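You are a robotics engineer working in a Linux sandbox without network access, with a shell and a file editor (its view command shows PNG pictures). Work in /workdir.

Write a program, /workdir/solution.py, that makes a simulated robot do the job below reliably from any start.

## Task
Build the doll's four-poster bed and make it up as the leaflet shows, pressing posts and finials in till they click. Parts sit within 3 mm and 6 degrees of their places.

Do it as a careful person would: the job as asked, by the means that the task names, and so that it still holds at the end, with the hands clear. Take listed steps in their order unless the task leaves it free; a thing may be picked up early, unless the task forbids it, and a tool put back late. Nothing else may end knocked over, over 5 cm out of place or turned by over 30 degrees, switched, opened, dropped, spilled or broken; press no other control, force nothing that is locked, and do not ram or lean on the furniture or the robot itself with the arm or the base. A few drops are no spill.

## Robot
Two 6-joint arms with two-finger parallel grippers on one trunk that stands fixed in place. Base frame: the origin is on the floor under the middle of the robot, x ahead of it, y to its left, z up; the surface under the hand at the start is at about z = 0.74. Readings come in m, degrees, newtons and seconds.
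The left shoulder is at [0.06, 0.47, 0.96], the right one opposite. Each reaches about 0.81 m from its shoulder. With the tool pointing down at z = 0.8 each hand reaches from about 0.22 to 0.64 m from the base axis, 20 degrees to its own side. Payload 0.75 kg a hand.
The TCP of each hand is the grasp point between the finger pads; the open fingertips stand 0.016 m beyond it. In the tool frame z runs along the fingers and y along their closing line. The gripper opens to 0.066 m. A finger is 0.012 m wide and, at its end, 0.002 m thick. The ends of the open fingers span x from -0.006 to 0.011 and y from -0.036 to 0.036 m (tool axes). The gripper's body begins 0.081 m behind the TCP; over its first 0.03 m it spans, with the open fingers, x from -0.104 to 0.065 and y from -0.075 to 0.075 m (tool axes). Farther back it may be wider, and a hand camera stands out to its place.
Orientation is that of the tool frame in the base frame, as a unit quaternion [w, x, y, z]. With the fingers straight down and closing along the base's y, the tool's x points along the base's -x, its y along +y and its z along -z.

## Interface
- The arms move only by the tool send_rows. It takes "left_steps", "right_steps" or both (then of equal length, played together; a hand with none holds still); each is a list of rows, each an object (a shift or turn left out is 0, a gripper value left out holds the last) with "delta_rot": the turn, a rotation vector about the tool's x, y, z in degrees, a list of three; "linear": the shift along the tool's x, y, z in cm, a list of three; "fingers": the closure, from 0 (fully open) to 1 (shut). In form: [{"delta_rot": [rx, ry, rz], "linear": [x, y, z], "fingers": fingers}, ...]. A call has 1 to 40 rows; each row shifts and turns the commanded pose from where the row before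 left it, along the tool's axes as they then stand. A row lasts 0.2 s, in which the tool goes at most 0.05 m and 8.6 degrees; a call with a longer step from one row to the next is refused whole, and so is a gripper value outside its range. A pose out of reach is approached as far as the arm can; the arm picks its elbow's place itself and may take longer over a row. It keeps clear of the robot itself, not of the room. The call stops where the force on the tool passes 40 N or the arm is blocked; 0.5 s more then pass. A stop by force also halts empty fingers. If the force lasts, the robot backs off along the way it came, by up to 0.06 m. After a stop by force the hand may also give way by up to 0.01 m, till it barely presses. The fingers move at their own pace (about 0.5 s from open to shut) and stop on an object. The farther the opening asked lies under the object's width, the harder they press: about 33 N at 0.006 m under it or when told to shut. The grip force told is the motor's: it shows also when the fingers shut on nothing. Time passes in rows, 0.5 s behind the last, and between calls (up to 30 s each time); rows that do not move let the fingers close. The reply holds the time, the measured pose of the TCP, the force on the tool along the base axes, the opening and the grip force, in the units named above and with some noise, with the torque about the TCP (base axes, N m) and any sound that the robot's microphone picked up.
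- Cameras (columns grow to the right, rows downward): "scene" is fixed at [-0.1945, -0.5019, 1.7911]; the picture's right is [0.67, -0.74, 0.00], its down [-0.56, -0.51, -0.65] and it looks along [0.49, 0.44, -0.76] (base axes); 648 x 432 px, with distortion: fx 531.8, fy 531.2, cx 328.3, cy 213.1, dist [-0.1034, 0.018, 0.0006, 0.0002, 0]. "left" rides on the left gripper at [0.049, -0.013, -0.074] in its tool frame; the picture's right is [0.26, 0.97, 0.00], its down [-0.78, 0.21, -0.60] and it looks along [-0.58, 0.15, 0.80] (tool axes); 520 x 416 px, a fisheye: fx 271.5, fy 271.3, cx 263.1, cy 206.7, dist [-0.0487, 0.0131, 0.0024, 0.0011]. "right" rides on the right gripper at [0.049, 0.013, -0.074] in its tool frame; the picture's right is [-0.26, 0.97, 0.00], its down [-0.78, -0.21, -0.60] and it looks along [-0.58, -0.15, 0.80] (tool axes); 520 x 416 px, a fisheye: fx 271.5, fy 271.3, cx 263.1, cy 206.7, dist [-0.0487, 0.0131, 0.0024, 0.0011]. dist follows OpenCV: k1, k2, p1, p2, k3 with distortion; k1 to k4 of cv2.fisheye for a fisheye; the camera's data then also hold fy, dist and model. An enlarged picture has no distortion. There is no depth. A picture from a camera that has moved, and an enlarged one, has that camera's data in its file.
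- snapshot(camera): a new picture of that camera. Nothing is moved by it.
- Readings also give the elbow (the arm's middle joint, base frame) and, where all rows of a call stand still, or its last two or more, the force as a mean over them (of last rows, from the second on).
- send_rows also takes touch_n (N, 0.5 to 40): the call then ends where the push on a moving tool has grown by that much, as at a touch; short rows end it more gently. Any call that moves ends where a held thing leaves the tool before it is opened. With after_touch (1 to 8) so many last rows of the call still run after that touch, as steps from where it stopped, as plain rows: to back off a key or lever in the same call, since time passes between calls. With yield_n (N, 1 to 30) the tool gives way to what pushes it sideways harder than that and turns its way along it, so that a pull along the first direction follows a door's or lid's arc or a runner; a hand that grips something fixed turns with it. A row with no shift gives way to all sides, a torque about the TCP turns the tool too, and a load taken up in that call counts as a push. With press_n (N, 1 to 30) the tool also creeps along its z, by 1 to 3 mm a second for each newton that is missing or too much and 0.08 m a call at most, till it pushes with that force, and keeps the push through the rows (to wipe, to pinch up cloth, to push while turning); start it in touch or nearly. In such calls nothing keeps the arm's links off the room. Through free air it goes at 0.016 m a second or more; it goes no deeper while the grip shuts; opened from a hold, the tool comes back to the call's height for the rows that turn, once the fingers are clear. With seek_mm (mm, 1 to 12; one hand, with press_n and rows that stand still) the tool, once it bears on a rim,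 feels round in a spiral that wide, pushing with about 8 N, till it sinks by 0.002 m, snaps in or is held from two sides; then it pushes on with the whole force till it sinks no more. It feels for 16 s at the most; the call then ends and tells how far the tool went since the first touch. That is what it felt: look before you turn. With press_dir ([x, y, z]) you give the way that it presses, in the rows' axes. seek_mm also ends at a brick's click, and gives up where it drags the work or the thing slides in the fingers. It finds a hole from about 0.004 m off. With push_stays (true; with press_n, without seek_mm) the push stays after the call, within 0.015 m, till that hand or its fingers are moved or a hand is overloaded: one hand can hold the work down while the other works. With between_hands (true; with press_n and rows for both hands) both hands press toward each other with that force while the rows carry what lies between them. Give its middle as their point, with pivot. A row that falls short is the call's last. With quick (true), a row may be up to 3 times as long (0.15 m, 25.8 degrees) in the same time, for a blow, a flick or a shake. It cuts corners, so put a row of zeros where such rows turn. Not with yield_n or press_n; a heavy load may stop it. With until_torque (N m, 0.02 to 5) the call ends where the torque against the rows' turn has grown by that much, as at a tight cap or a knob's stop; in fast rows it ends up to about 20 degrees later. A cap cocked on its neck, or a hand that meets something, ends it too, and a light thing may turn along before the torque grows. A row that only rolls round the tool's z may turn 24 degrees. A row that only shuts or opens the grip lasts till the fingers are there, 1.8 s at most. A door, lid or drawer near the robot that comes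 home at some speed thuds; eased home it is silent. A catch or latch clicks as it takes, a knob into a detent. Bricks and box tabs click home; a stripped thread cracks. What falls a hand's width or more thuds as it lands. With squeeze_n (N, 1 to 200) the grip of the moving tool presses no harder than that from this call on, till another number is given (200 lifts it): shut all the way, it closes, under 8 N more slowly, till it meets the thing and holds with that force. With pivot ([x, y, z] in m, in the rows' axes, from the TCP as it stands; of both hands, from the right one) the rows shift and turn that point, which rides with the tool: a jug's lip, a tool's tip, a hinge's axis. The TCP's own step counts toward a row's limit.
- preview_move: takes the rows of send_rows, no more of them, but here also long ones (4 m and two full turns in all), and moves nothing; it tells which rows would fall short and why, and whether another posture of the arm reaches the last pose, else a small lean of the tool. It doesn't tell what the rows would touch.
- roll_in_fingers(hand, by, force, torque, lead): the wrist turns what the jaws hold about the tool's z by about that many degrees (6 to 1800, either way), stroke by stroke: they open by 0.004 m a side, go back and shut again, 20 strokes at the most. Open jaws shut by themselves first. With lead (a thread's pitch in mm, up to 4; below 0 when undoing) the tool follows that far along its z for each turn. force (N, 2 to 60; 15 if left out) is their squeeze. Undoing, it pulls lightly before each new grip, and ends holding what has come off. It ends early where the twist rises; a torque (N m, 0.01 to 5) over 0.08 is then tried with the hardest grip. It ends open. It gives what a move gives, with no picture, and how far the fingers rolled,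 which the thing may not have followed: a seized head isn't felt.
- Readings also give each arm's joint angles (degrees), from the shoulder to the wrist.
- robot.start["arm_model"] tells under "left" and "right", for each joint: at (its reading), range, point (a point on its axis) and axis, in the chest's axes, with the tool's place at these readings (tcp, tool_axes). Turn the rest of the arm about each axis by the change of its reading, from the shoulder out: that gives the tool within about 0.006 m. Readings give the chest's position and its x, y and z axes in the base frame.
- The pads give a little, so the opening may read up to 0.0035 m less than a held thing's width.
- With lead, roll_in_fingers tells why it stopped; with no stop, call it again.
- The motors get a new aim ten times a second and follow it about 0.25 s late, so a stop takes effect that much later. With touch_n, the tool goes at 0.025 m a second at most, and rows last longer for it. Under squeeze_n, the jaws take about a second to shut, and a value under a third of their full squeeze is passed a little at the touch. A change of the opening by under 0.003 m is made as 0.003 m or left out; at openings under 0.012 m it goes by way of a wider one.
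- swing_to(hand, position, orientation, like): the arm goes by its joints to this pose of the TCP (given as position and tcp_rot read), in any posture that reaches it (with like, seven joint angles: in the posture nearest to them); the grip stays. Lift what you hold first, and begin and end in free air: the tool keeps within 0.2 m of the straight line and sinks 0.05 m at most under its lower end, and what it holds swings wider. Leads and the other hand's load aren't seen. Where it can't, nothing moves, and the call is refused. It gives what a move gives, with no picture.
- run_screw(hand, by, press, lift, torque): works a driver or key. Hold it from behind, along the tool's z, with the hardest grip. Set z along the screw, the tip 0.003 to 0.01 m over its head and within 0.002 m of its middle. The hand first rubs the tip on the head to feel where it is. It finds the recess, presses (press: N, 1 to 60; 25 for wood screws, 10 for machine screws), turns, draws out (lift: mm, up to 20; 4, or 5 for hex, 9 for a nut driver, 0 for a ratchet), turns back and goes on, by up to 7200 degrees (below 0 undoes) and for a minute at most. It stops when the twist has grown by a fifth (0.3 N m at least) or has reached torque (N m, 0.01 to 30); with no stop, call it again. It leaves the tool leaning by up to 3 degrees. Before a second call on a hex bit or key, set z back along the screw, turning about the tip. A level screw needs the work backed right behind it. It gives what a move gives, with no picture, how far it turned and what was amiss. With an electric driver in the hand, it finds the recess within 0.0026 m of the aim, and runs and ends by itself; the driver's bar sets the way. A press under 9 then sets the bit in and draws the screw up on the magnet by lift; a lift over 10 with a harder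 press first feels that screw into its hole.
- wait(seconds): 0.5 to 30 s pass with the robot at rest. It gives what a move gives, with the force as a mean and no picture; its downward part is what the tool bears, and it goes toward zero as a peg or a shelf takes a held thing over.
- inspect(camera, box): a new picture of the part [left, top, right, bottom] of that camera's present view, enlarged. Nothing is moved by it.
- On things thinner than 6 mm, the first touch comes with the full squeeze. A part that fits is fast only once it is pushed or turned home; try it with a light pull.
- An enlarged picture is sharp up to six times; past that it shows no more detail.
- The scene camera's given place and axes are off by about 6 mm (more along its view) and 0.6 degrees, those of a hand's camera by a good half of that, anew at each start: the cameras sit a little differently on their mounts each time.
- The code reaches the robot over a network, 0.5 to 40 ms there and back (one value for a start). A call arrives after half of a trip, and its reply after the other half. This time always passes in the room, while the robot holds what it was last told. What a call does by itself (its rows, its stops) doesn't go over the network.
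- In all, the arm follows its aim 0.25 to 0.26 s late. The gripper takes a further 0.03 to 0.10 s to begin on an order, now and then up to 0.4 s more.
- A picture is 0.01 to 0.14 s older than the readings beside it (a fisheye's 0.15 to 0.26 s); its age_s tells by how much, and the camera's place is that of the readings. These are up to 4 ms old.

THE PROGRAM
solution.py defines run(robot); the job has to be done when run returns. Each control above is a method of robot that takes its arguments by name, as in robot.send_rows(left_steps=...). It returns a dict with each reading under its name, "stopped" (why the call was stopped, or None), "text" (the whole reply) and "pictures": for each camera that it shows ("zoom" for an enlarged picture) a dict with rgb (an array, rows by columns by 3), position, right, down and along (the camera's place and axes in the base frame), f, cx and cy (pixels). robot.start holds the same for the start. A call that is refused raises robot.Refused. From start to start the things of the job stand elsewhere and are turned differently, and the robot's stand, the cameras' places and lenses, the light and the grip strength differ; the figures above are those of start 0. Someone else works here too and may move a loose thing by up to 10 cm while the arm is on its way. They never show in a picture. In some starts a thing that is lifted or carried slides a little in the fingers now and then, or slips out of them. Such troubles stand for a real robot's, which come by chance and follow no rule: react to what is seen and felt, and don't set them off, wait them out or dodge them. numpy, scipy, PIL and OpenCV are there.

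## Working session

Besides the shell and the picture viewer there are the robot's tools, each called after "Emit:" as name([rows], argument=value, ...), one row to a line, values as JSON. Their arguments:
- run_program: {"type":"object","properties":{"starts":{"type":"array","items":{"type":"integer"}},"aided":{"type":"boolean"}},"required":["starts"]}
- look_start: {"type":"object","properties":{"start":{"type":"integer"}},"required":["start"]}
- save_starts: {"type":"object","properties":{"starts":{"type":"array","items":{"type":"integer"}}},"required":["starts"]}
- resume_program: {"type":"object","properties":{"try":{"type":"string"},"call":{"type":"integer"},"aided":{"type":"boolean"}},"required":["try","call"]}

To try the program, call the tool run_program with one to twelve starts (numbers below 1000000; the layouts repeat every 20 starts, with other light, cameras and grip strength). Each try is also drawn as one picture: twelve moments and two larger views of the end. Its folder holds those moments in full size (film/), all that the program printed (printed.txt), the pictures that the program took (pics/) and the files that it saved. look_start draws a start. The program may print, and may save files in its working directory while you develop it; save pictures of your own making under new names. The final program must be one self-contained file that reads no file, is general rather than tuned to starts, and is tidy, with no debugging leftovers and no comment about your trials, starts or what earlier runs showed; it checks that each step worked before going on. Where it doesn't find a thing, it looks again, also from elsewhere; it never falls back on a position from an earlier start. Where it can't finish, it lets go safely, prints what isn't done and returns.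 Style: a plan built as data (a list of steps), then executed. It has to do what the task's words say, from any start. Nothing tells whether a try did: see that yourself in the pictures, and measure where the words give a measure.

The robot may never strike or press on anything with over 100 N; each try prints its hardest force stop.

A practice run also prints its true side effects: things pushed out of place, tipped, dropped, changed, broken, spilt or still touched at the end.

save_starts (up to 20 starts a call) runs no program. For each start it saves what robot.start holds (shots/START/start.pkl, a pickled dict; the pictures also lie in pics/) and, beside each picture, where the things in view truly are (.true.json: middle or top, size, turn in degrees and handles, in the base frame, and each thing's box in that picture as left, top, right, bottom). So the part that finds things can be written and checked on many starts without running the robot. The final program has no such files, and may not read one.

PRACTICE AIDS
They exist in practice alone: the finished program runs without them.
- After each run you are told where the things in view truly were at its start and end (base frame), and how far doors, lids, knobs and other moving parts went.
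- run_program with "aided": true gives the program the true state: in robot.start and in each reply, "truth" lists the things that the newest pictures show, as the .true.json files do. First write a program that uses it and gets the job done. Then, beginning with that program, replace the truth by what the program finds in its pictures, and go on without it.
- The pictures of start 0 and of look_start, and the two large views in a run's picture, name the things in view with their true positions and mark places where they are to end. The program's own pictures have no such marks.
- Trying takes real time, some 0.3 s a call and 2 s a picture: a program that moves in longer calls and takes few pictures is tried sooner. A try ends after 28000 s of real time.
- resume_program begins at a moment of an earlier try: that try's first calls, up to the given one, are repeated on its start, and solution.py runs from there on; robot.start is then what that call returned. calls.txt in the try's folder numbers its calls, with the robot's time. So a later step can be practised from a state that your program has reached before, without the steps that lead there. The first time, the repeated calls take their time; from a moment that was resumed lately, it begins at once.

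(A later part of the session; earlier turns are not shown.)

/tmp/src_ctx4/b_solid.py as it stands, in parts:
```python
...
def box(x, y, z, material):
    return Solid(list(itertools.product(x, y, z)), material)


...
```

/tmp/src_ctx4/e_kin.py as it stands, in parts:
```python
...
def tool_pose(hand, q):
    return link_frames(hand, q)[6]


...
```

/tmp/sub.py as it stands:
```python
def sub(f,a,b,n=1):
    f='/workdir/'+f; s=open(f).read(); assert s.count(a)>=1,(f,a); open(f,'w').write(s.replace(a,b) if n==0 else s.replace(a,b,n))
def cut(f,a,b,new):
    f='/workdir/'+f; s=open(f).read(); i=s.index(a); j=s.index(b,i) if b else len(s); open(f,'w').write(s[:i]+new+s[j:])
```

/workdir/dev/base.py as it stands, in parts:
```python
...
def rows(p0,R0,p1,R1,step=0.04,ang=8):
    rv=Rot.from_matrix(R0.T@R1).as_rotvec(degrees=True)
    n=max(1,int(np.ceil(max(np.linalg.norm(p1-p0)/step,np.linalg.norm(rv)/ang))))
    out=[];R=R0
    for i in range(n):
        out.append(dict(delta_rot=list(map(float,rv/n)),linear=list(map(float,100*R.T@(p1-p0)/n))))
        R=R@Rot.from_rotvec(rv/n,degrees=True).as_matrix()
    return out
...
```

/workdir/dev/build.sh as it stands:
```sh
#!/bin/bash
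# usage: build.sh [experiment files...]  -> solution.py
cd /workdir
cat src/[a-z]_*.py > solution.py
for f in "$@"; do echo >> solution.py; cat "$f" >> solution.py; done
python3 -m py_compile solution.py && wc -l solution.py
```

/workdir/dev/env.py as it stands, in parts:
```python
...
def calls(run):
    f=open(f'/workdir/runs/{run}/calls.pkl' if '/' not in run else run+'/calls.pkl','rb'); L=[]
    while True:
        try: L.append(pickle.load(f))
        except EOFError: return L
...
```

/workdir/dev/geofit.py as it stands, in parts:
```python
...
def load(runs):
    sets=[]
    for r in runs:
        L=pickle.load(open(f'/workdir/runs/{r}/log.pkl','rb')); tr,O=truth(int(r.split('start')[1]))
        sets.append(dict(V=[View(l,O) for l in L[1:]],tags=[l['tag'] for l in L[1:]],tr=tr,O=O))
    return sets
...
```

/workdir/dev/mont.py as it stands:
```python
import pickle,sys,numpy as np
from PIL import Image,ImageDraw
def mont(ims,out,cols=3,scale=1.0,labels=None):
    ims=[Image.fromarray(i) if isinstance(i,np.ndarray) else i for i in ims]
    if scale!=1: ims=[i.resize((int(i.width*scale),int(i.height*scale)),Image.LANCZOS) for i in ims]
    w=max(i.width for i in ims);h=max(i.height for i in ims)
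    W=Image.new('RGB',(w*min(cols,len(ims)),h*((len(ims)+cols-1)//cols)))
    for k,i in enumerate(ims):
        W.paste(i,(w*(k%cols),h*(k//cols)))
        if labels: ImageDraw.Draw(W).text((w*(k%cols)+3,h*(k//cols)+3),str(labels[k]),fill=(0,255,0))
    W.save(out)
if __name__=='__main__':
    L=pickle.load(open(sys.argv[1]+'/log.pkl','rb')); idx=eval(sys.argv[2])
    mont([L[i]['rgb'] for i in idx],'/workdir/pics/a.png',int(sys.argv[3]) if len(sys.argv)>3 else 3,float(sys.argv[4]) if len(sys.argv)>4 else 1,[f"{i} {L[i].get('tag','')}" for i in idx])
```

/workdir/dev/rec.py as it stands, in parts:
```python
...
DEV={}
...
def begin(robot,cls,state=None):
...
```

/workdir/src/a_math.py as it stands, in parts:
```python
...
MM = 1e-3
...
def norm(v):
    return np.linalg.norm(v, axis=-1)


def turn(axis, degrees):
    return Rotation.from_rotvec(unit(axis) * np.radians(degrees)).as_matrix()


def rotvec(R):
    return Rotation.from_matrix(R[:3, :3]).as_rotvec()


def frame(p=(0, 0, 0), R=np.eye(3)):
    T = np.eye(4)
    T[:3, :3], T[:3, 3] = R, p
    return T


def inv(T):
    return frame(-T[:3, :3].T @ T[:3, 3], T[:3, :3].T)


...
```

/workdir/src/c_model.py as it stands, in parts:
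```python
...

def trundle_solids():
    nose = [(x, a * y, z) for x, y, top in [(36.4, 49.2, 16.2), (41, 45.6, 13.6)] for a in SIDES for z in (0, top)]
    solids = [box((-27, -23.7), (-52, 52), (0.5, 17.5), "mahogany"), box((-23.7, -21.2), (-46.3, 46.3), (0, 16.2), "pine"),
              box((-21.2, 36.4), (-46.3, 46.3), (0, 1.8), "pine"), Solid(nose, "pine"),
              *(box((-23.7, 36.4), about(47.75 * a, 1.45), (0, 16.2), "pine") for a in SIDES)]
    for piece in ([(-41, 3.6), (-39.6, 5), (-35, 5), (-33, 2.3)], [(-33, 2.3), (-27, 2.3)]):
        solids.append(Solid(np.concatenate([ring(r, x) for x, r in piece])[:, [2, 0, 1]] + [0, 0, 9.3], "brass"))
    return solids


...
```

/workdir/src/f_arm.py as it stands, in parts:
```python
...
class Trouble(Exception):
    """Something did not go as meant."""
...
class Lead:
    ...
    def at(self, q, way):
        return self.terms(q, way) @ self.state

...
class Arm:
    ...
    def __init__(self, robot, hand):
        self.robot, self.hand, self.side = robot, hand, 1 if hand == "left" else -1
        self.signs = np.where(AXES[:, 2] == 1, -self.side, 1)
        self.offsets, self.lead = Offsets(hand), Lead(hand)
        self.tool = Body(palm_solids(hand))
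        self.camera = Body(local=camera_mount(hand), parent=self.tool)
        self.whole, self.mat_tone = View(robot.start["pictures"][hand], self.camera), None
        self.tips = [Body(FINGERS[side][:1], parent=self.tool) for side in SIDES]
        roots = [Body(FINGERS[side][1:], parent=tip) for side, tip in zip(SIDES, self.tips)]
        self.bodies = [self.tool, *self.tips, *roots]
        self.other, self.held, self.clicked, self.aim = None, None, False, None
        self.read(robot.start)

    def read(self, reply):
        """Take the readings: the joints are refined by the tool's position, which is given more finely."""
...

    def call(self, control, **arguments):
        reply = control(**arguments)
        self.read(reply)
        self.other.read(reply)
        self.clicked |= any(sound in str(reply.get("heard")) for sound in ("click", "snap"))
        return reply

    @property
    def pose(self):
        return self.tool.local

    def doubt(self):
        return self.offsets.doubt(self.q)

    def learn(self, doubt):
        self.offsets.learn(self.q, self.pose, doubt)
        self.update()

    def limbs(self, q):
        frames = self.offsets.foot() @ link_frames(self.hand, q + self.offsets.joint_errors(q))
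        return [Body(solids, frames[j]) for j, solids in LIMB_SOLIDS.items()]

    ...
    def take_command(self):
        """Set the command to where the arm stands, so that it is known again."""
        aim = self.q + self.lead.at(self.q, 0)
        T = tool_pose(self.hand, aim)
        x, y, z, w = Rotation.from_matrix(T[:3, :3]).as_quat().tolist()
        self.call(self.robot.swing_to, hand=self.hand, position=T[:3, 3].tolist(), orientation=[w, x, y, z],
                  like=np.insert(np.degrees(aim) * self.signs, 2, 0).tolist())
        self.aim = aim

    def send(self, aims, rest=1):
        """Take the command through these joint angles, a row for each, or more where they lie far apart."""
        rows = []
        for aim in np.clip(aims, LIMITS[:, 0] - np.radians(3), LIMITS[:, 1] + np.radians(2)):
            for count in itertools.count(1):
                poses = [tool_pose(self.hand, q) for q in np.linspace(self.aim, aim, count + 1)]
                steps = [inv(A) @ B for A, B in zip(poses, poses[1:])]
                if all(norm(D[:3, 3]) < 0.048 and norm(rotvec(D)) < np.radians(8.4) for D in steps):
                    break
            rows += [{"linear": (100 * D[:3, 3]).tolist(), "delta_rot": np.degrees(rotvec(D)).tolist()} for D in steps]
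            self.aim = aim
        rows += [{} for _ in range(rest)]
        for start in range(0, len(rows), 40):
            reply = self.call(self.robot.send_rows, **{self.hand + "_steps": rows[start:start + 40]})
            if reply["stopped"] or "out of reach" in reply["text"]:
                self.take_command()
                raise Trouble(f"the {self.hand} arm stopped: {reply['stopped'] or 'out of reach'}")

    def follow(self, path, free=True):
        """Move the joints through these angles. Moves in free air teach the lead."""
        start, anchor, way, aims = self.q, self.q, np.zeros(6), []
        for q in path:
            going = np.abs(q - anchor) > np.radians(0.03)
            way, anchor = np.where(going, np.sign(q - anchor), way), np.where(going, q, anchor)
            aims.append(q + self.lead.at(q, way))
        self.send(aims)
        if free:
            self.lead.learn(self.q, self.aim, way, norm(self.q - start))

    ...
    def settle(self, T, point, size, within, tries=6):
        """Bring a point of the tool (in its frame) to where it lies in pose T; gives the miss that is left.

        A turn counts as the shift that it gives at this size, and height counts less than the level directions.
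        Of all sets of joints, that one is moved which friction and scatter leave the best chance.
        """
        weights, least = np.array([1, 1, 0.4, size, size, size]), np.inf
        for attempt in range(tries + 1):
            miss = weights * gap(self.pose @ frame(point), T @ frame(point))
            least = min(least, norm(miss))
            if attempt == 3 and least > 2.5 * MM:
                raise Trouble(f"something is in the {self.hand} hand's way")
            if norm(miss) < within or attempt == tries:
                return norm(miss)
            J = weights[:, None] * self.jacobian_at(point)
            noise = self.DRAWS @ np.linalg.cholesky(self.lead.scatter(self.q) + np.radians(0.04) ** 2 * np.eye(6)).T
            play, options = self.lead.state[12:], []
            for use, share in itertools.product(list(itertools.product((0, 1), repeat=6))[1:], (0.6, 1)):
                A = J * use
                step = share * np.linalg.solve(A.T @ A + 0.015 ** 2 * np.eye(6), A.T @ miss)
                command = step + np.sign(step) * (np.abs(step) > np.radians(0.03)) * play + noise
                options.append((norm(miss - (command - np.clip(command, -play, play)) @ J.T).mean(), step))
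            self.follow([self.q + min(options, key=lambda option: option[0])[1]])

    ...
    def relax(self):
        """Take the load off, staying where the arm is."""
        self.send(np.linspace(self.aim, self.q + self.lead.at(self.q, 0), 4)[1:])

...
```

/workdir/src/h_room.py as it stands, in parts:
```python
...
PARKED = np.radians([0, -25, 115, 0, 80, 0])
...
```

View /workdir/start0/pics/000_scene.png

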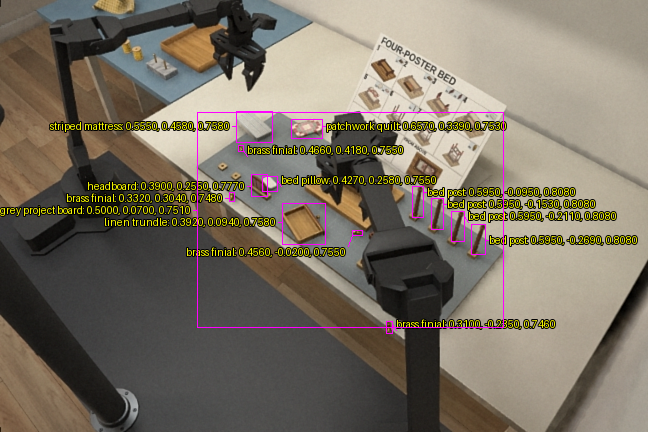

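```bash
cd /workdir; ls runs | tail -12; ls runs/028_start41 | head -50; tail -60 runs/028_start41/printed.txt | cut -c1-260
```

```text
021_start16
021_start21
021_start34
022_start41
022_start42
023_start41
023_start44
024_start41
025_start41
026_start41
027_start41
028_start41
calls.pkl
calls.txt
film
film.png
fit_0507.jpg
fit_0511.jpg
fit_0514.jpg
fit_0519.jpg
fit_0527.jpg
fit_0537.jpg
fit_0547.jpg
fit_0558.jpg
fit_0568.jpg
fit_0574.jpg
fit_0578.jpg
fit_0581.jpg
fit_0586.jpg
fit_0592.jpg
fit_0602.jpg
fit_0607.jpg
fit_0614.jpg
fit_0620.jpg
fit_0624.jpg
fit_0627.jpg
fit_0632.jpg
fit_0638.jpg
fit_0646.jpg
fit_0650.jpg
fit_0659.jpg
fit_0665.jpg
fit_0669.jpg
fit_0672.jpg
fit_0677.jpg
fit_0685.jpg
fit_0695.jpg
fit_0708.jpg
fit_0720.jpg
pics
printed.txt
solution.py
state_10_post.pkl
state_11_canopy.pkl
state_12_finial.pkl
state_13_finial.pkl
[665 1045] examined 0.65 finial@[ -85.4 -275.     6.5] yaw-84.4 tilt90.0 (true [ -85 -275    6] 153 90)
[665 1045] plan right 2.61 True 32 60
[669 1057] seen 0.78 finial@[ -85.6 -274.9    6.3] yaw-116.0 tilt90.1 (true [ -85 -275    6] 153 90)
[672 1060] seen 0.75 finial@[ -85.7 -274.9    6.4] yaw-115.7 tilt90.1 (true [ -85 -275    6] 153 90)
[674 1062] gripped 0.9mm 10.4mm 11.8mm
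[677 1065] in hand 0.62 finial@[ -86.2 -275.5   29.5] yaw-126.9 tilt87.7 (true [ -86 -276   29] 150 87) bed@[54.5 -0.5 25. ] yaw-0.1 tilt0.0 (true [55  0 25] 0 0)
[685 1090] in hand 0.71 finial@[113.7  65.2 185.8] yaw30.7 tilt1.2 (true [114  66 187] -35 1) bed@[55.  -0.6 25. ] yaw-0.1 tilt0.0 (true [55  0 25] 0 0)
[686 1092] brought [-0.5  1.1  1.3] [0.02 0.18 0.24] [-0.1 -0.2  0.2]
[695 1099] align 0.65 [-0.4  1.5 -1.2] [-0.27  0.6   0.59] changed [ 0.1  0.2 -0.3] [0.25 0.08 0.34] finial@[111.9  68.8 178.9] yaw30.5 tilt0.7 (true [112  69 180] -35 0) bed@[55.  -0.6 25. ] yaw-0.1 tilt0.0 (true [55  0 25] 0 0)
[701 1106] settled 0.4mm [0.1 0.1 0.7] [-0.38  0.2   0.15]
[702 1108] brought [-0.9  1.7  3.6] [ 0.17 -0.26 -0.04] [ 0.1 -0.6  1.2]
[703 1109] brought [-0.7  0.6 -2. ] [-0.41  0.24  0.24] [-0.2 -0.9 -2.5]
[704 1110] settled 0.2mm [0.  0.2 1.5] [-0.48  0.02  0.18]
[705 1111] brought [-0.3  0.7  1.7] [ 0.07 -0.05  0.07] [ 0.9  1.8 -0.1]
[708 1112] entered? 0.66 [ 0.4 -0.2 -4.2] [-0.06  0.12 -0.04] finial@[112.2  67.6 174. ] yaw30.1 tilt0.1 (true [112  68 175] -36 1) bed@[55.  -0.4 25. ] yaw0.2 tilt0.0 (true [55  0 25] 0 0)
[709 1115] brought [0.3 0.3 3.8] [-0.01 -0.27  0.14] [0.8 1.2 1.2]
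[710 1116] pressed 6 [-0.3  0.1  0.7] [-0.22 -0.3   0.34] [-0.9  1.3  4.7] 10.3mm finial@[112.1  68.  171.7] yaw30.6 tilt0.5 (true [112  69 173] -36 1)
[711 1118] pressed 10 [-0.8 -0.1  0.6] [-0.15  0.18  0.13] [-1.3 -2.2  8.5] 10.3mm finial@[111.6  67.8 171.5] yaw30.4 tilt0.2 (true [112  68 173] -36 1)
[712 1120] pressed 13 [-0.3 -1.  -1. ] [-0.07  0.24 -0.29] [-0.3  0.3  8.4] 10.4mm finial@[112.1  66.8 169.9] yaw30.0 tilt0.2 (true [112  67 173] -36 1)
[713 1122] pressed 16 [-0.5 -0.8 -3.7] [-0.22  0.23 -0.14] [-2.2 -2.6 13.3] 10.4mm finial@[111.9  67.  167.1] yaw30.1 tilt0.3 (true [112  67 173] -36 1)
  [214 1124.3] heard: snap
[714 1124] pressed 19 [-1.8 -0.6 -4.6] [-0.35  0.53 -0.04] [ 0.7  0.9 14. ] 10.4mm finial@[110.6  67.2 166.2] yaw30.2 tilt0.6 (true [110  68 172] -36 0)
[720 1130] check 0.90 0.20 1.10 finial@[112.5  67.  170.9] yaw30.1 tilt1.1 (true [112  68 172] -36 1) bed@[55.  -0.8 25. ] yaw-0.2 tilt0.0 (true [55  0 25] 0 0)
DUMP 13_finial call 720
  [221 1140.8] left hand out of reach, approached as far as the arm can: row 29 (row 29: the arm would meet the robot's body; short by 0.007 m and 0.0 degrees)
Traceback (most recent call last):
  File "solution.py", line 1925, in run
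    if done<=k<STOP: R.do(step); dump(R,f'{k+1:02d}_{step.kind}')
                     ~~~~^^^^^^
  File "solution.py", line 1821, in do
    arm, ending = self.fetch(part, step.place)
                  ~~~~~~~~~~^^^^^^^^^^^^^^^^^^
  File "solution.py", line 1644, in fetch
    self.find(part)
    ~~~~~~~~~^^^^^^
  File "solution.py", line 1569, in find
    self.examine(part)
    ~~~~~~~~~~~~^^^^^^
  File "solution.py", line 1554, in examine
    self.view_of(arm, centre, 0.16 + 0.7 * norm(marks - centre).max(), 48, marks=marks, across=across)
    ~~~~~~~~~~~~^^^^^^^^^^^^^^^^^^^^^^^^^^^^^^^^^^^^^^^^^^^^^^^^^^^^^^^^^^^^^^^^^^^^^^^^^^^^^^^^^^^^^^
  File "solution.py", line 1256, in view_of
    self.aim_camera(arm, point, distance, steep, **wishes)
    ~~~~~~~~~~~~~~~^^^^^^^^^^^^^^^^^^^^^^^^^^^^^^^^^^^^^^^
  File "solution.py", line 1216, in aim_camera
    return self.drive(arm, corners)
           ~~~~~~~~~~^^^^^^^^^^^^^^
  File "solution.py", line 1168, in drive
    arm.follow([q for q, _, _ in stops] or corners[-1:])
    ~~~~~~~~~~^^^^^^^^^^^^^^^^^^^^^^^^^^^^^^^^^^^^^^^^^^
  File "solution.py", line 824, in follow
    self.send(aims)
    ~~~~~~~~~^^^^^^
  File "solution.py", line 815, in send
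    raise Trouble(f"the {self.hand} arm stopped: {reply['stopped'] or 'out of reach'}")
<run_path>.Trouble: the left arm stopped: out of reach
```

```bash
cd /workdir; export OMP_NUM_THREADS=1 OPENBLAS_NUM_THREADS=1; python3 - <<'E'
exec(open('dev/env.py').read())
import collections
L=calls('028_start41')
C=collections.Counter((n,tuple(r['pictures'].keys()) if isinstance(r,dict) and 'pictures' in r else None) for n,a,r in L)
print(C)
for n,a,r in L[5:8]:
    print(n,{k:(len(v) if isinstance(v,list) else v) for k,v in a.items()}); print(r['text'][:1500])
E
head -5 runs/028_start41/calls.txt; tail -5 runs/028_start41/calls.txt; ls runs/028_start41/pics | wc -l; du -sh runs; df -h /workdir | tail -1; nproc; free -g
```

```text
Counter({('send_rows', ()): 125, ('inspect', ('zoom',)): 66, ('wait', ()): 30, ('start', ('zoom',)): 1, ('swing_to', ()): 1})
send_rows {'right_steps': 20}
time: 801.8
left_position: [0.5097, 0.0681, 0.9329]
left_tcp_rot: [0.312, 0.862, 0.355, -0.183]
left_ft_force: [-0.8, 0.2, 0.4]
left_torque: [0.02, 0.02, 0.03]
left_width: 0.0641
left_grip_force: 0.1
left_joint angles: [29.8, 42.3, 0.0, 59.5, 43.0, 66.6, -119.1]
left_elbow: [0.2728, 0.348, 1.142]
right_position: [0.5764, -0.392, 0.8937]
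right_tcp_rot: [-0.004, -0.306, 0.889, 0.339]
right_ft_force: [-5.5, -0.4, -0.4]
right_torque: [-0.05, -0.04, 0.0]
right_width: 0.0181
right_grip_force: 0.0
right_joint angles: [-4.3, 49.6, 0.0, 52.2, 35.8, 95.5, -44.4]
right_elbow: [0.3261, -0.4899, 1.1091]
right joints allow a turn about the tool's z of: [220.0, -130.0]
chest position: [-0.0001, -0.0001, 0.96]
chest axes: [[1.0, 0.0, 0.0], [0.0, 1.0, 0.0], [0.0, 0.0, 1.0]]
inspect {'camera': 'right', 'box': 4}
0.93 times; it has an f, cx and cy of its own
inspect {'camera': 'right', 'box': 4}
2.67 times; it has an f, cx and cy of its own
1 0.8 s swing_to
2 3.5 s send_rows
3 4.2 s swing_to
4 7.0 s send_rows
5 11.4 s send_rows
718 1129.6 s wait
719 1129.6 s inspect
720 1129.6 s inspect
721 1140.8 s send_rows
722 1141.5 s swing_to
134
1.6G	runs
/dev/vda        252G  3.2G   78G   4% /
1
               total        used        free      shared  buff/cache   available
Mem:               3           0           3           0           0           3
Swap:              0           0           0
```

```bash
cd /workdir; export OMP_NUM_THREADS=1 OPENBLAS_NUM_THREADS=1; cat > dev/xp.py <<'E'
def run(robot):
    R=begin(robot,Job); robot=DEV['robot']
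    a=R.arms[0]; a.take_command(); a.follow([PARKED]); b=R.arms[1]; b.take_command(); b.follow([PARKED])
    T0=tool_pose('left',a.aim)
    def probe(name,P):
        T=T0; rows=[]
        for G in P:
            D=inv(T)@G; rows.append({"linear":(100*D[:3,3]).tolist(),"delta_rot":np.degrees(rotvec(D)).tolist()}); T=G
        try: r=robot.robot.preview_move(left_steps=rows); print(name,'::',r['text'][:700].replace('\n',' | '))
        except robot.Refused as e: print(name,'refused',e)
    down=turn(Y,180)
    for y in (0.1,-0.0,0.2):
      for z in (0.76,0.80,0.84):
        probe(f'horiz y{y} z{z}',[frame([.3,y,.95],down),frame([.3,y,z],down)]+[frame([x,y,z],down) for x in np.arange(.24,.09,-.02)])
    for x in (0.05,0.1):
        probe(f'vert x{x}',[frame([.3,.1,.95],down),frame([x,.1,.95],down)]+[frame([x,.1,z],down) for z in np.arange(.9,.78,-.02)])
E
dev/build.sh dev/rec.py dev/xp.py
python3 - <<'E'
import json,numpy as np,cv2
d=json.load(open('/workdir/start0/pics/000_scene.json')); print(d)
K=np.array([[d['f'],0,d['cx']],[0,d.get('fy',d['f']),d['cy']],[0,0,1]]); R=np.c_[d['right'],d['down'],d['along']]
for px in [(130,213),(200,268),(300,347),(398,425)]:
    x=cv2.undistortPoints(np.array([[px]],float),K,np.array(d['dist']))[0,0]; r=R@np.r_[x,1]
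    print(px,[(z,(np.array(d['position'])+r*(z-d['position'][2])/r[2]).round(3)[:2].tolist()) for z in (0.78,0.833)])
E
```

```text
1934 solution.py
{'position': [-0.1945, -0.5019, 1.7911], 'right': [0.6707, -0.7417, 0.0], 'down': [-0.5609, -0.5072, -0.6543], 'along': [0.4853, 0.4389, -0.7562], 'f': 531.8, 'cx': 328.3, 'cy': 213.1, 'fy': 531.2, 'dist': [-0.1034, 0.018, 0.0006, 0.0002, 0], 'model': 'radial', 'age_s': 0.051}
(130, 213) [(0.78, [0.115, 0.461]), (0.833, [0.099, 0.41])]
(200, 268) [(0.78, [0.129, 0.193]), (0.833, [0.112, 0.156])]
(300, 347) [(0.78, [0.142, -0.118]), (0.833, [0.125, -0.138])]
(398, 425) [(0.78, [0.149, -0.369]), (0.833, [0.131, -0.376])]
```

Emit:
run_program(starts=[41], aided=true)

```text
start 41: the program ran to its end; ended at 7 s after 15 calls; force stops 0; side effects: none; picture: runs/029_start41/film.png
truly, at the start (base frame, m): linen trundle middle [0.334, 0.065, 0.758], turned 4.0 degrees; headboard middle [0.34, 0.205, 0.777], turned -90.0 degrees; footboard middle [0.34, -0.165, 0.766], turned -90.0 degrees; striped mattress middle [0.449, 0.213, 0.758], turned -5.0 degrees; patchwork quilt middle [0.573, 0.326, 0.753], turned -23.0 degrees; bed pillow middle [0.283, 0.302, 0.753], turned -65.0 degrees; canopy frame middle [0.44, -0.21, 0.757], turned -90.0 degrees; bed post middle [0.545, -0.145, 0.808], turned -90.0 degrees; bed post middle [0.545, -0.203, 0.808], turned -90.0 degrees; bed post middle [0.545, -0.261, 0.808], turned -90.0 degrees; bed post middle [0.545, -0.319, 0.808], turned -90.0 degrees; brass finial middle [0.56, 0.161, 0.755], turned 71.0 degrees; brass finial middle [0.278, 0.154, 0.746], turned 175.0 degrees; brass finial middle [0.367, -0.296, 0.755], turned 178.0 degrees; brass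 finial middle [0.363, -0.258, 0.755], turned -26.0 degrees; grey project board middle [0.45, 0.02, 0.751], turned -90.0 degrees
truly, at the end (base frame, m): linen trundle middle [0.334, 0.065, 0.758], turned 4.0 degrees; headboard middle [0.34, 0.205, 0.777], turned -90.0 degrees; footboard middle [0.34, -0.165, 0.766], turned -90.0 degrees; striped mattress middle [0.449, 0.213, 0.758], turned -5.0 degrees; patchwork quilt middle [0.573, 0.326, 0.753], turned -23.0 degrees; bed pillow middle [0.283, 0.302, 0.753], turned -65.0 degrees; canopy frame middle [0.44, -0.21, 0.757], turned -90.0 degrees; bed post middle [0.545, -0.145, 0.808], turned -90.0 degrees; bed post middle [0.545, -0.203, 0.808], turned -90.0 degrees; bed post middle [0.545, -0.261, 0.808], turned -90.0 degrees; bed post middle [0.545, -0.319, 0.808], turned -90.0 degrees; brass finial middle [0.56, 0.161, 0.755], turned 71.0 degrees; brass finial middle [0.278, 0.154, 0.746], turned 175.0 degrees; brass finial middle [0.367, -0.296, 0.755], turned 178.0 degrees; brass finial middle [0.363, -0.258, 0.755], turned -26.0 degrees
horiz y0.1 z0.76 :: left hand would fall short: row 4, 5, 6, 7, 8, 9, 10 (row 4: the arm would meet the robot's body; short by 0.016 m and 0.0 degrees; no clear posture reaches the last pose from here)
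horiz y0.1 z0.8 :: left hand would fall short: row 6, 7, 8, 9, 10 (row 6: the arm would meet the robot's body; short by 0.017 m and 0.0 degrees; no clear posture reaches the last pose from here)
horiz y0.1 z0.84 :: left hand would fall short: row 6, 7, 8, 9, 10 (row 6: the arm would meet the robot's body; short by 0.009 m and 0.0 degrees; no clear posture reaches the last pose from here)
horiz y-0.0 z0.76 :: left hand would fall short: row 4, 5, 6, 7, 8, 9, 10 (row 4: the arm would meet the robot's body; short by 0.017 m and 0.0 degrees; no clear posture reaches the last pose from here)
horiz y-0.0 z0.8 :: left hand would fall short: row 6, 7, 8, 9, 10 (row 6: the arm would meet the robot's body; short by 0.017 m and 0.0 degrees; no clear posture reaches the last pose from here)
horiz y-0.0 z0.84 :: left hand would fall short: row 6, 7, 8, 9, 10 (row 6: the arm would meet the robot's body; short by 0.01 m and 0.0 degrees; no clear posture reaches the last pose from here)
horiz y0.2 z0.76 :: left hand would fall short: row 4, 5, 6, 7, 8, 9, 10 (row 4: the arm would meet the robot's body; short by 0.018 m and 0.0 degrees; no clear posture reaches the last pose from here)
horiz y0.2 z0.8 :: left hand would fall short: row 6, 7, 8, 9, 10 (row 6: the arm would meet the robot's body; short by 0.016 m and 0.0 degrees; no clear posture reaches the last pose from here)
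horiz y0.2 z0.84 :: left hand would fall short: row 6, 7, 8, 9, 10 (row 6: the arm would meet the robot's body; short by 0.009 m and 0.0 degrees; no clear posture reaches the last pose from here)
vert x0.05 :: left hand would fall short: row 6, 7, 8 (row 6: the arm would meet the robot's body; short by 0.012 m and 0.0 degrees; no clear posture reaches the last pose from here)
vert x0.1 :: left hand would fall short: row 6, 7, 8 (row 6: the arm would meet the robot's body; short by 0.012 m and 0.0 degrees; no clear posture reaches the last pose from here)
```

```bash
cd /workdir; cat runs/022_start4[12]/printed.txt runs/02[5678]_start41/printed.txt | grep -E "examined|seen|gripped|in hand|check|entered|align" | awk '{k=$3; if(k=="examined")printf "\n%s %s:",$5,$4; else if(k=="gripped") printf " G(%s/%s)",$5,$6; else if(k=="in") printf " h%s",$5; else printf " %s%s",substr(k,1,1),$4}' | sed 's/@\[[^ ]* / /' | cut -c1-200; echo; python3 - <<'E'
import sys; sys.path.insert(0,'/workdir/dev')
import pickle
def calls(run):
    f=open(f'/workdir/runs/{run}/calls.pkl','rb'); L=[]
    while True:
        try: L.append(pickle.load(f))
        except EOFError: return L
for run in ['012_start0']+sorted(__import__('os').listdir('/workdir/runs'))[:20]:
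    try: L=calls(run)
    except Exception: continue
    w=[r[h+'_width'] for n,a,r in L if isinstance(r,dict) for h in('left','right') if h+'_width' in r]
    if w and min(w)<.003: print(run,min(w))
E
```

```text
trundle 0.30: s0.37 s0.34 G(1.8mm/2.9mm) h0.44
headboard 0.81: s0.78 s0.58 G(3.1mm/4.0mm) h0.69
mattress 0.50: s0.73 s0.77 G(56.0mm/56.0mm) h0.53
pillow 0.43: s0.66 s0.71 G(25.3mm/26.0mm) h0.57
quilt 0.47: s0.39 s0.41 G(55.2mm/56.0mm) h0.43
post 0.72: s0.64 s0.60 G(9.3mm/10.0mm) h0.61
canopy 0.42: s0.32 s0.30 G(2.7mm/3.8mm) h0.48
finial 0.30: s0.0mm s0.0mm G(0.0mm/11.8mm)
trundle 0.39: s0.48 s0.40 G(1.9mm/2.9mm) h0.26
headboard 0.78: s0.85 s0.65 G(3.2mm/4.0mm) h0.69
mattress 0.41: s0.82 s0.79 G(55.7mm/56.0mm) h0.67
pillow 0.45: s0.42 s0.38 G(25.0mm/26.0mm) h0.48
quilt 0.44: s0.43 s0.40 G(54.7mm/56.0mm) h0.40
post 0.77: s0.62 s0.58 G(9.3mm/10.0mm) h0.65
canopy 0.49: s0.39 s0.28 G(4.8mm/5.8mm) h0.63
finial 0.50: s0.50 s0.43 G(10.6mm/11.8mm) h0.65
trundle 0.74: s0.56 s0.53 G(7.7mm/10.0mm) h0.42 h0.63 c0.64
headboard 0.76: s0.85 s0.81 G(3.1mm/4.0mm) h0.85 h0.70 a0.66 a0.64 a0.65 e0.68 c0.82
footboard 0.88: s0.73 s0.65 G(3.1mm/4.0mm) h0.78 h0.82 a0.65 e0.72 c0.79
mattress 0.73: s0.81 s0.77 G(56.2mm/56.0mm) h0.66 h0.52 a0.43 c0.66
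pillow 0.64: s0.78 s0.63 G(42.8mm/44.0mm) h0.65 h0.80 a0.61 a0.63 a0.67 c0.30 s l1786,
pillow 0.64: s0.54 s0.68 G(42.7mm/44.0mm) h0.62 h0.74 a0.48 c0.84
quilt 0.51: s0.48 s0.44 G(55.1mm/56.0mm) h0.54 h0.58 a0.49 c0.61
post 0.76: s0.40 s0.55 G(9.3mm/10.0mm) h0.62 h0.94 a0.75 e0.76
post 0.78: s0.55 s0.59 G(9.3mm/10.0mm) h0.65 h0.87 a0.72 a0.77 e0.73 c0.74
post 0.76: s0.40 s0.36 G(9.3mm/10.0mm) h0.67 h0.76 a0.44 e0.64 c0.71
post 0.77: s0.44 s0.51 G(9.1mm/10.0mm) h0.58 h0.72 a0.54 a0.49 e0.52 c0.71
post 0.78: s0.29 s0.26 G(9.5mm/10.0mm) h0.26 h0.0mm
post 0.74: s0.29 s0.25 G(9.5mm/10.0mm) h0.26 h0.80 a0.50 e0.55 c0.73
canopy 0.59: s0.48 s0.32 G(2.7mm/3.8mm) h0.53 h0.59 a0.59 e0.59 c0.63
finial 0.79: s0.58 s0.58 G(10.6mm/11.8mm) h0.59 h0.70 a0.55 e0.61 c0.85
finial 0.65: s0.78 s0.75 G(10.4mm/11.8mm) h0.62 h0.71 a0.65 e0.66 c0.90
```

```bash
cd /workdir; cp -r src /tmp/src_ctx6; cat > /tmp/e1.py <<'E'
exec(open('/tmp/sub.py').read())
# ---- model
sub('src/c_model.py','''def trundle_solids():''','''def robot_solids():
    """The robot's own deck, with room to spare, in its base frame."""
    return [box((-400, 184), (-700, 700), (500, 848), "")]


def trundle_solids():''')
# ---- arm
sub('src/f_arm.py','''        self.other, self.held, self.clicked, self.aim = None, None, False, None
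''','''        self.other, self.aim, self.clicked, self.shunned, self.goal = None, None, False, [], None
        self.held, self.hold, self.hold_opening = None, None, 0
''')
sub('src/f_arm.py','''        self.clicked |= any(sound in str(reply.get("heard")) for sound in ("click", "snap"))
        return reply
''','''        self.clicked |= any(sound in str(reply.get("heard")) for sound in ("click", "snap"))
        for arm in (self, self.other):
            if arm.held and arm.opening < 0.4 * arm.hold_opening:
                part = arm.release()
                part.lose()
                raise Trouble(f"the {part.kind} has slipped out of the fingers")
        return reply

    def release(self):
        part, self.held = self.held, None
        part.local, part.parent = part.pose, None
        return part

    def reluctance(self, q):
        """A cost for joint angles near those that have led to trouble."""
        return sum(3 * np.exp(-(norm(q - bad) / 0.5) ** 2) for bad in self.shunned)
''')
sub('src/f_arm.py','''        aim = self.q + self.lead.at(self.q, 0)
        T = tool_pose(self.hand, aim)
''','''        self.aim = self.q + self.lead.at(self.q, 0)
        T = tool_pose(self.hand, self.aim)
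''')
sub('src/f_arm.py','''np.degrees(aim) * self.signs, 2, 0).tolist())
        self.aim = aim
''','''np.degrees(self.aim) * self.signs, 2, 0).tolist())
''')
sub('src/f_arm.py','''        rows = []
        for aim in np.clip(''','''        rows = []
        if self.aim is None:
            self.take_command()
        last = self.aim
        for aim in np.clip(''')
cut('src/f_arm.py','''                poses = [tool_pose(self.hand, q) for q in np.linspace(self.aim, aim''','''    def follow(''','''                poses = [tool_pose(self.hand, q) for q in np.linspace(last, aim, count + 1)]
                steps = [inv(A) @ B for A, B in zip(poses, poses[1:])]
                if all(norm(D[:3, 3]) < 0.048 and norm(rotvec(D)) < np.radians(8.4) for D in steps):
                    break
            rows += [{"linear": (100 * D[:3, 3]).tolist(), "delta_rot": np.degrees(rotvec(D)).tolist()} for D in steps]
            last = aim
        rows += [{} for _ in range(rest)]
        self.aim = None
        for start in range(0, len(rows), 40):
            reply = self.call(self.robot.send_rows, **{self.hand + "_steps": rows[start:start + 40]})
            if reply["stopped"] or "out of reach" in reply["text"]:
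                self.take_command()
                raise Trouble(f"the {self.hand} arm stopped: {reply['stopped'] or 'out of reach'}")
        self.aim = last

''')
sub('src/f_arm.py','least > 2.5 * MM','least > 3.5 * MM')
sub('src/f_arm.py','''        self.send(np.linspace(self.aim, self.q + self.lead.at(self.q, 0), 4)[1:])''','''        self.send([self.q + self.lead.at(self.q, 0)] * 3)''')
sub('src/f_arm.py','''    def call(self, control, **arguments):
        reply = control(**arguments)
''','''    def call(self, control, **arguments):
        try:
            reply = control(**arguments)
        except self.robot.Refused as refusal:
            self.aim = None
            raise Trouble(f"the {self.hand} arm refused: {refusal}") from None
''')
E
python3 /tmp/e1.py; grep -n "def relax" -A4 src/f_arm.py
```

```text
274:    def relax(self):
275-        """Take the load off, staying where the arm is."""
276-        self.send([self.q + self.lead.at(self.q, 0)] * 3)
277-
278-    def grip(self, opening, squeeze=200):
```

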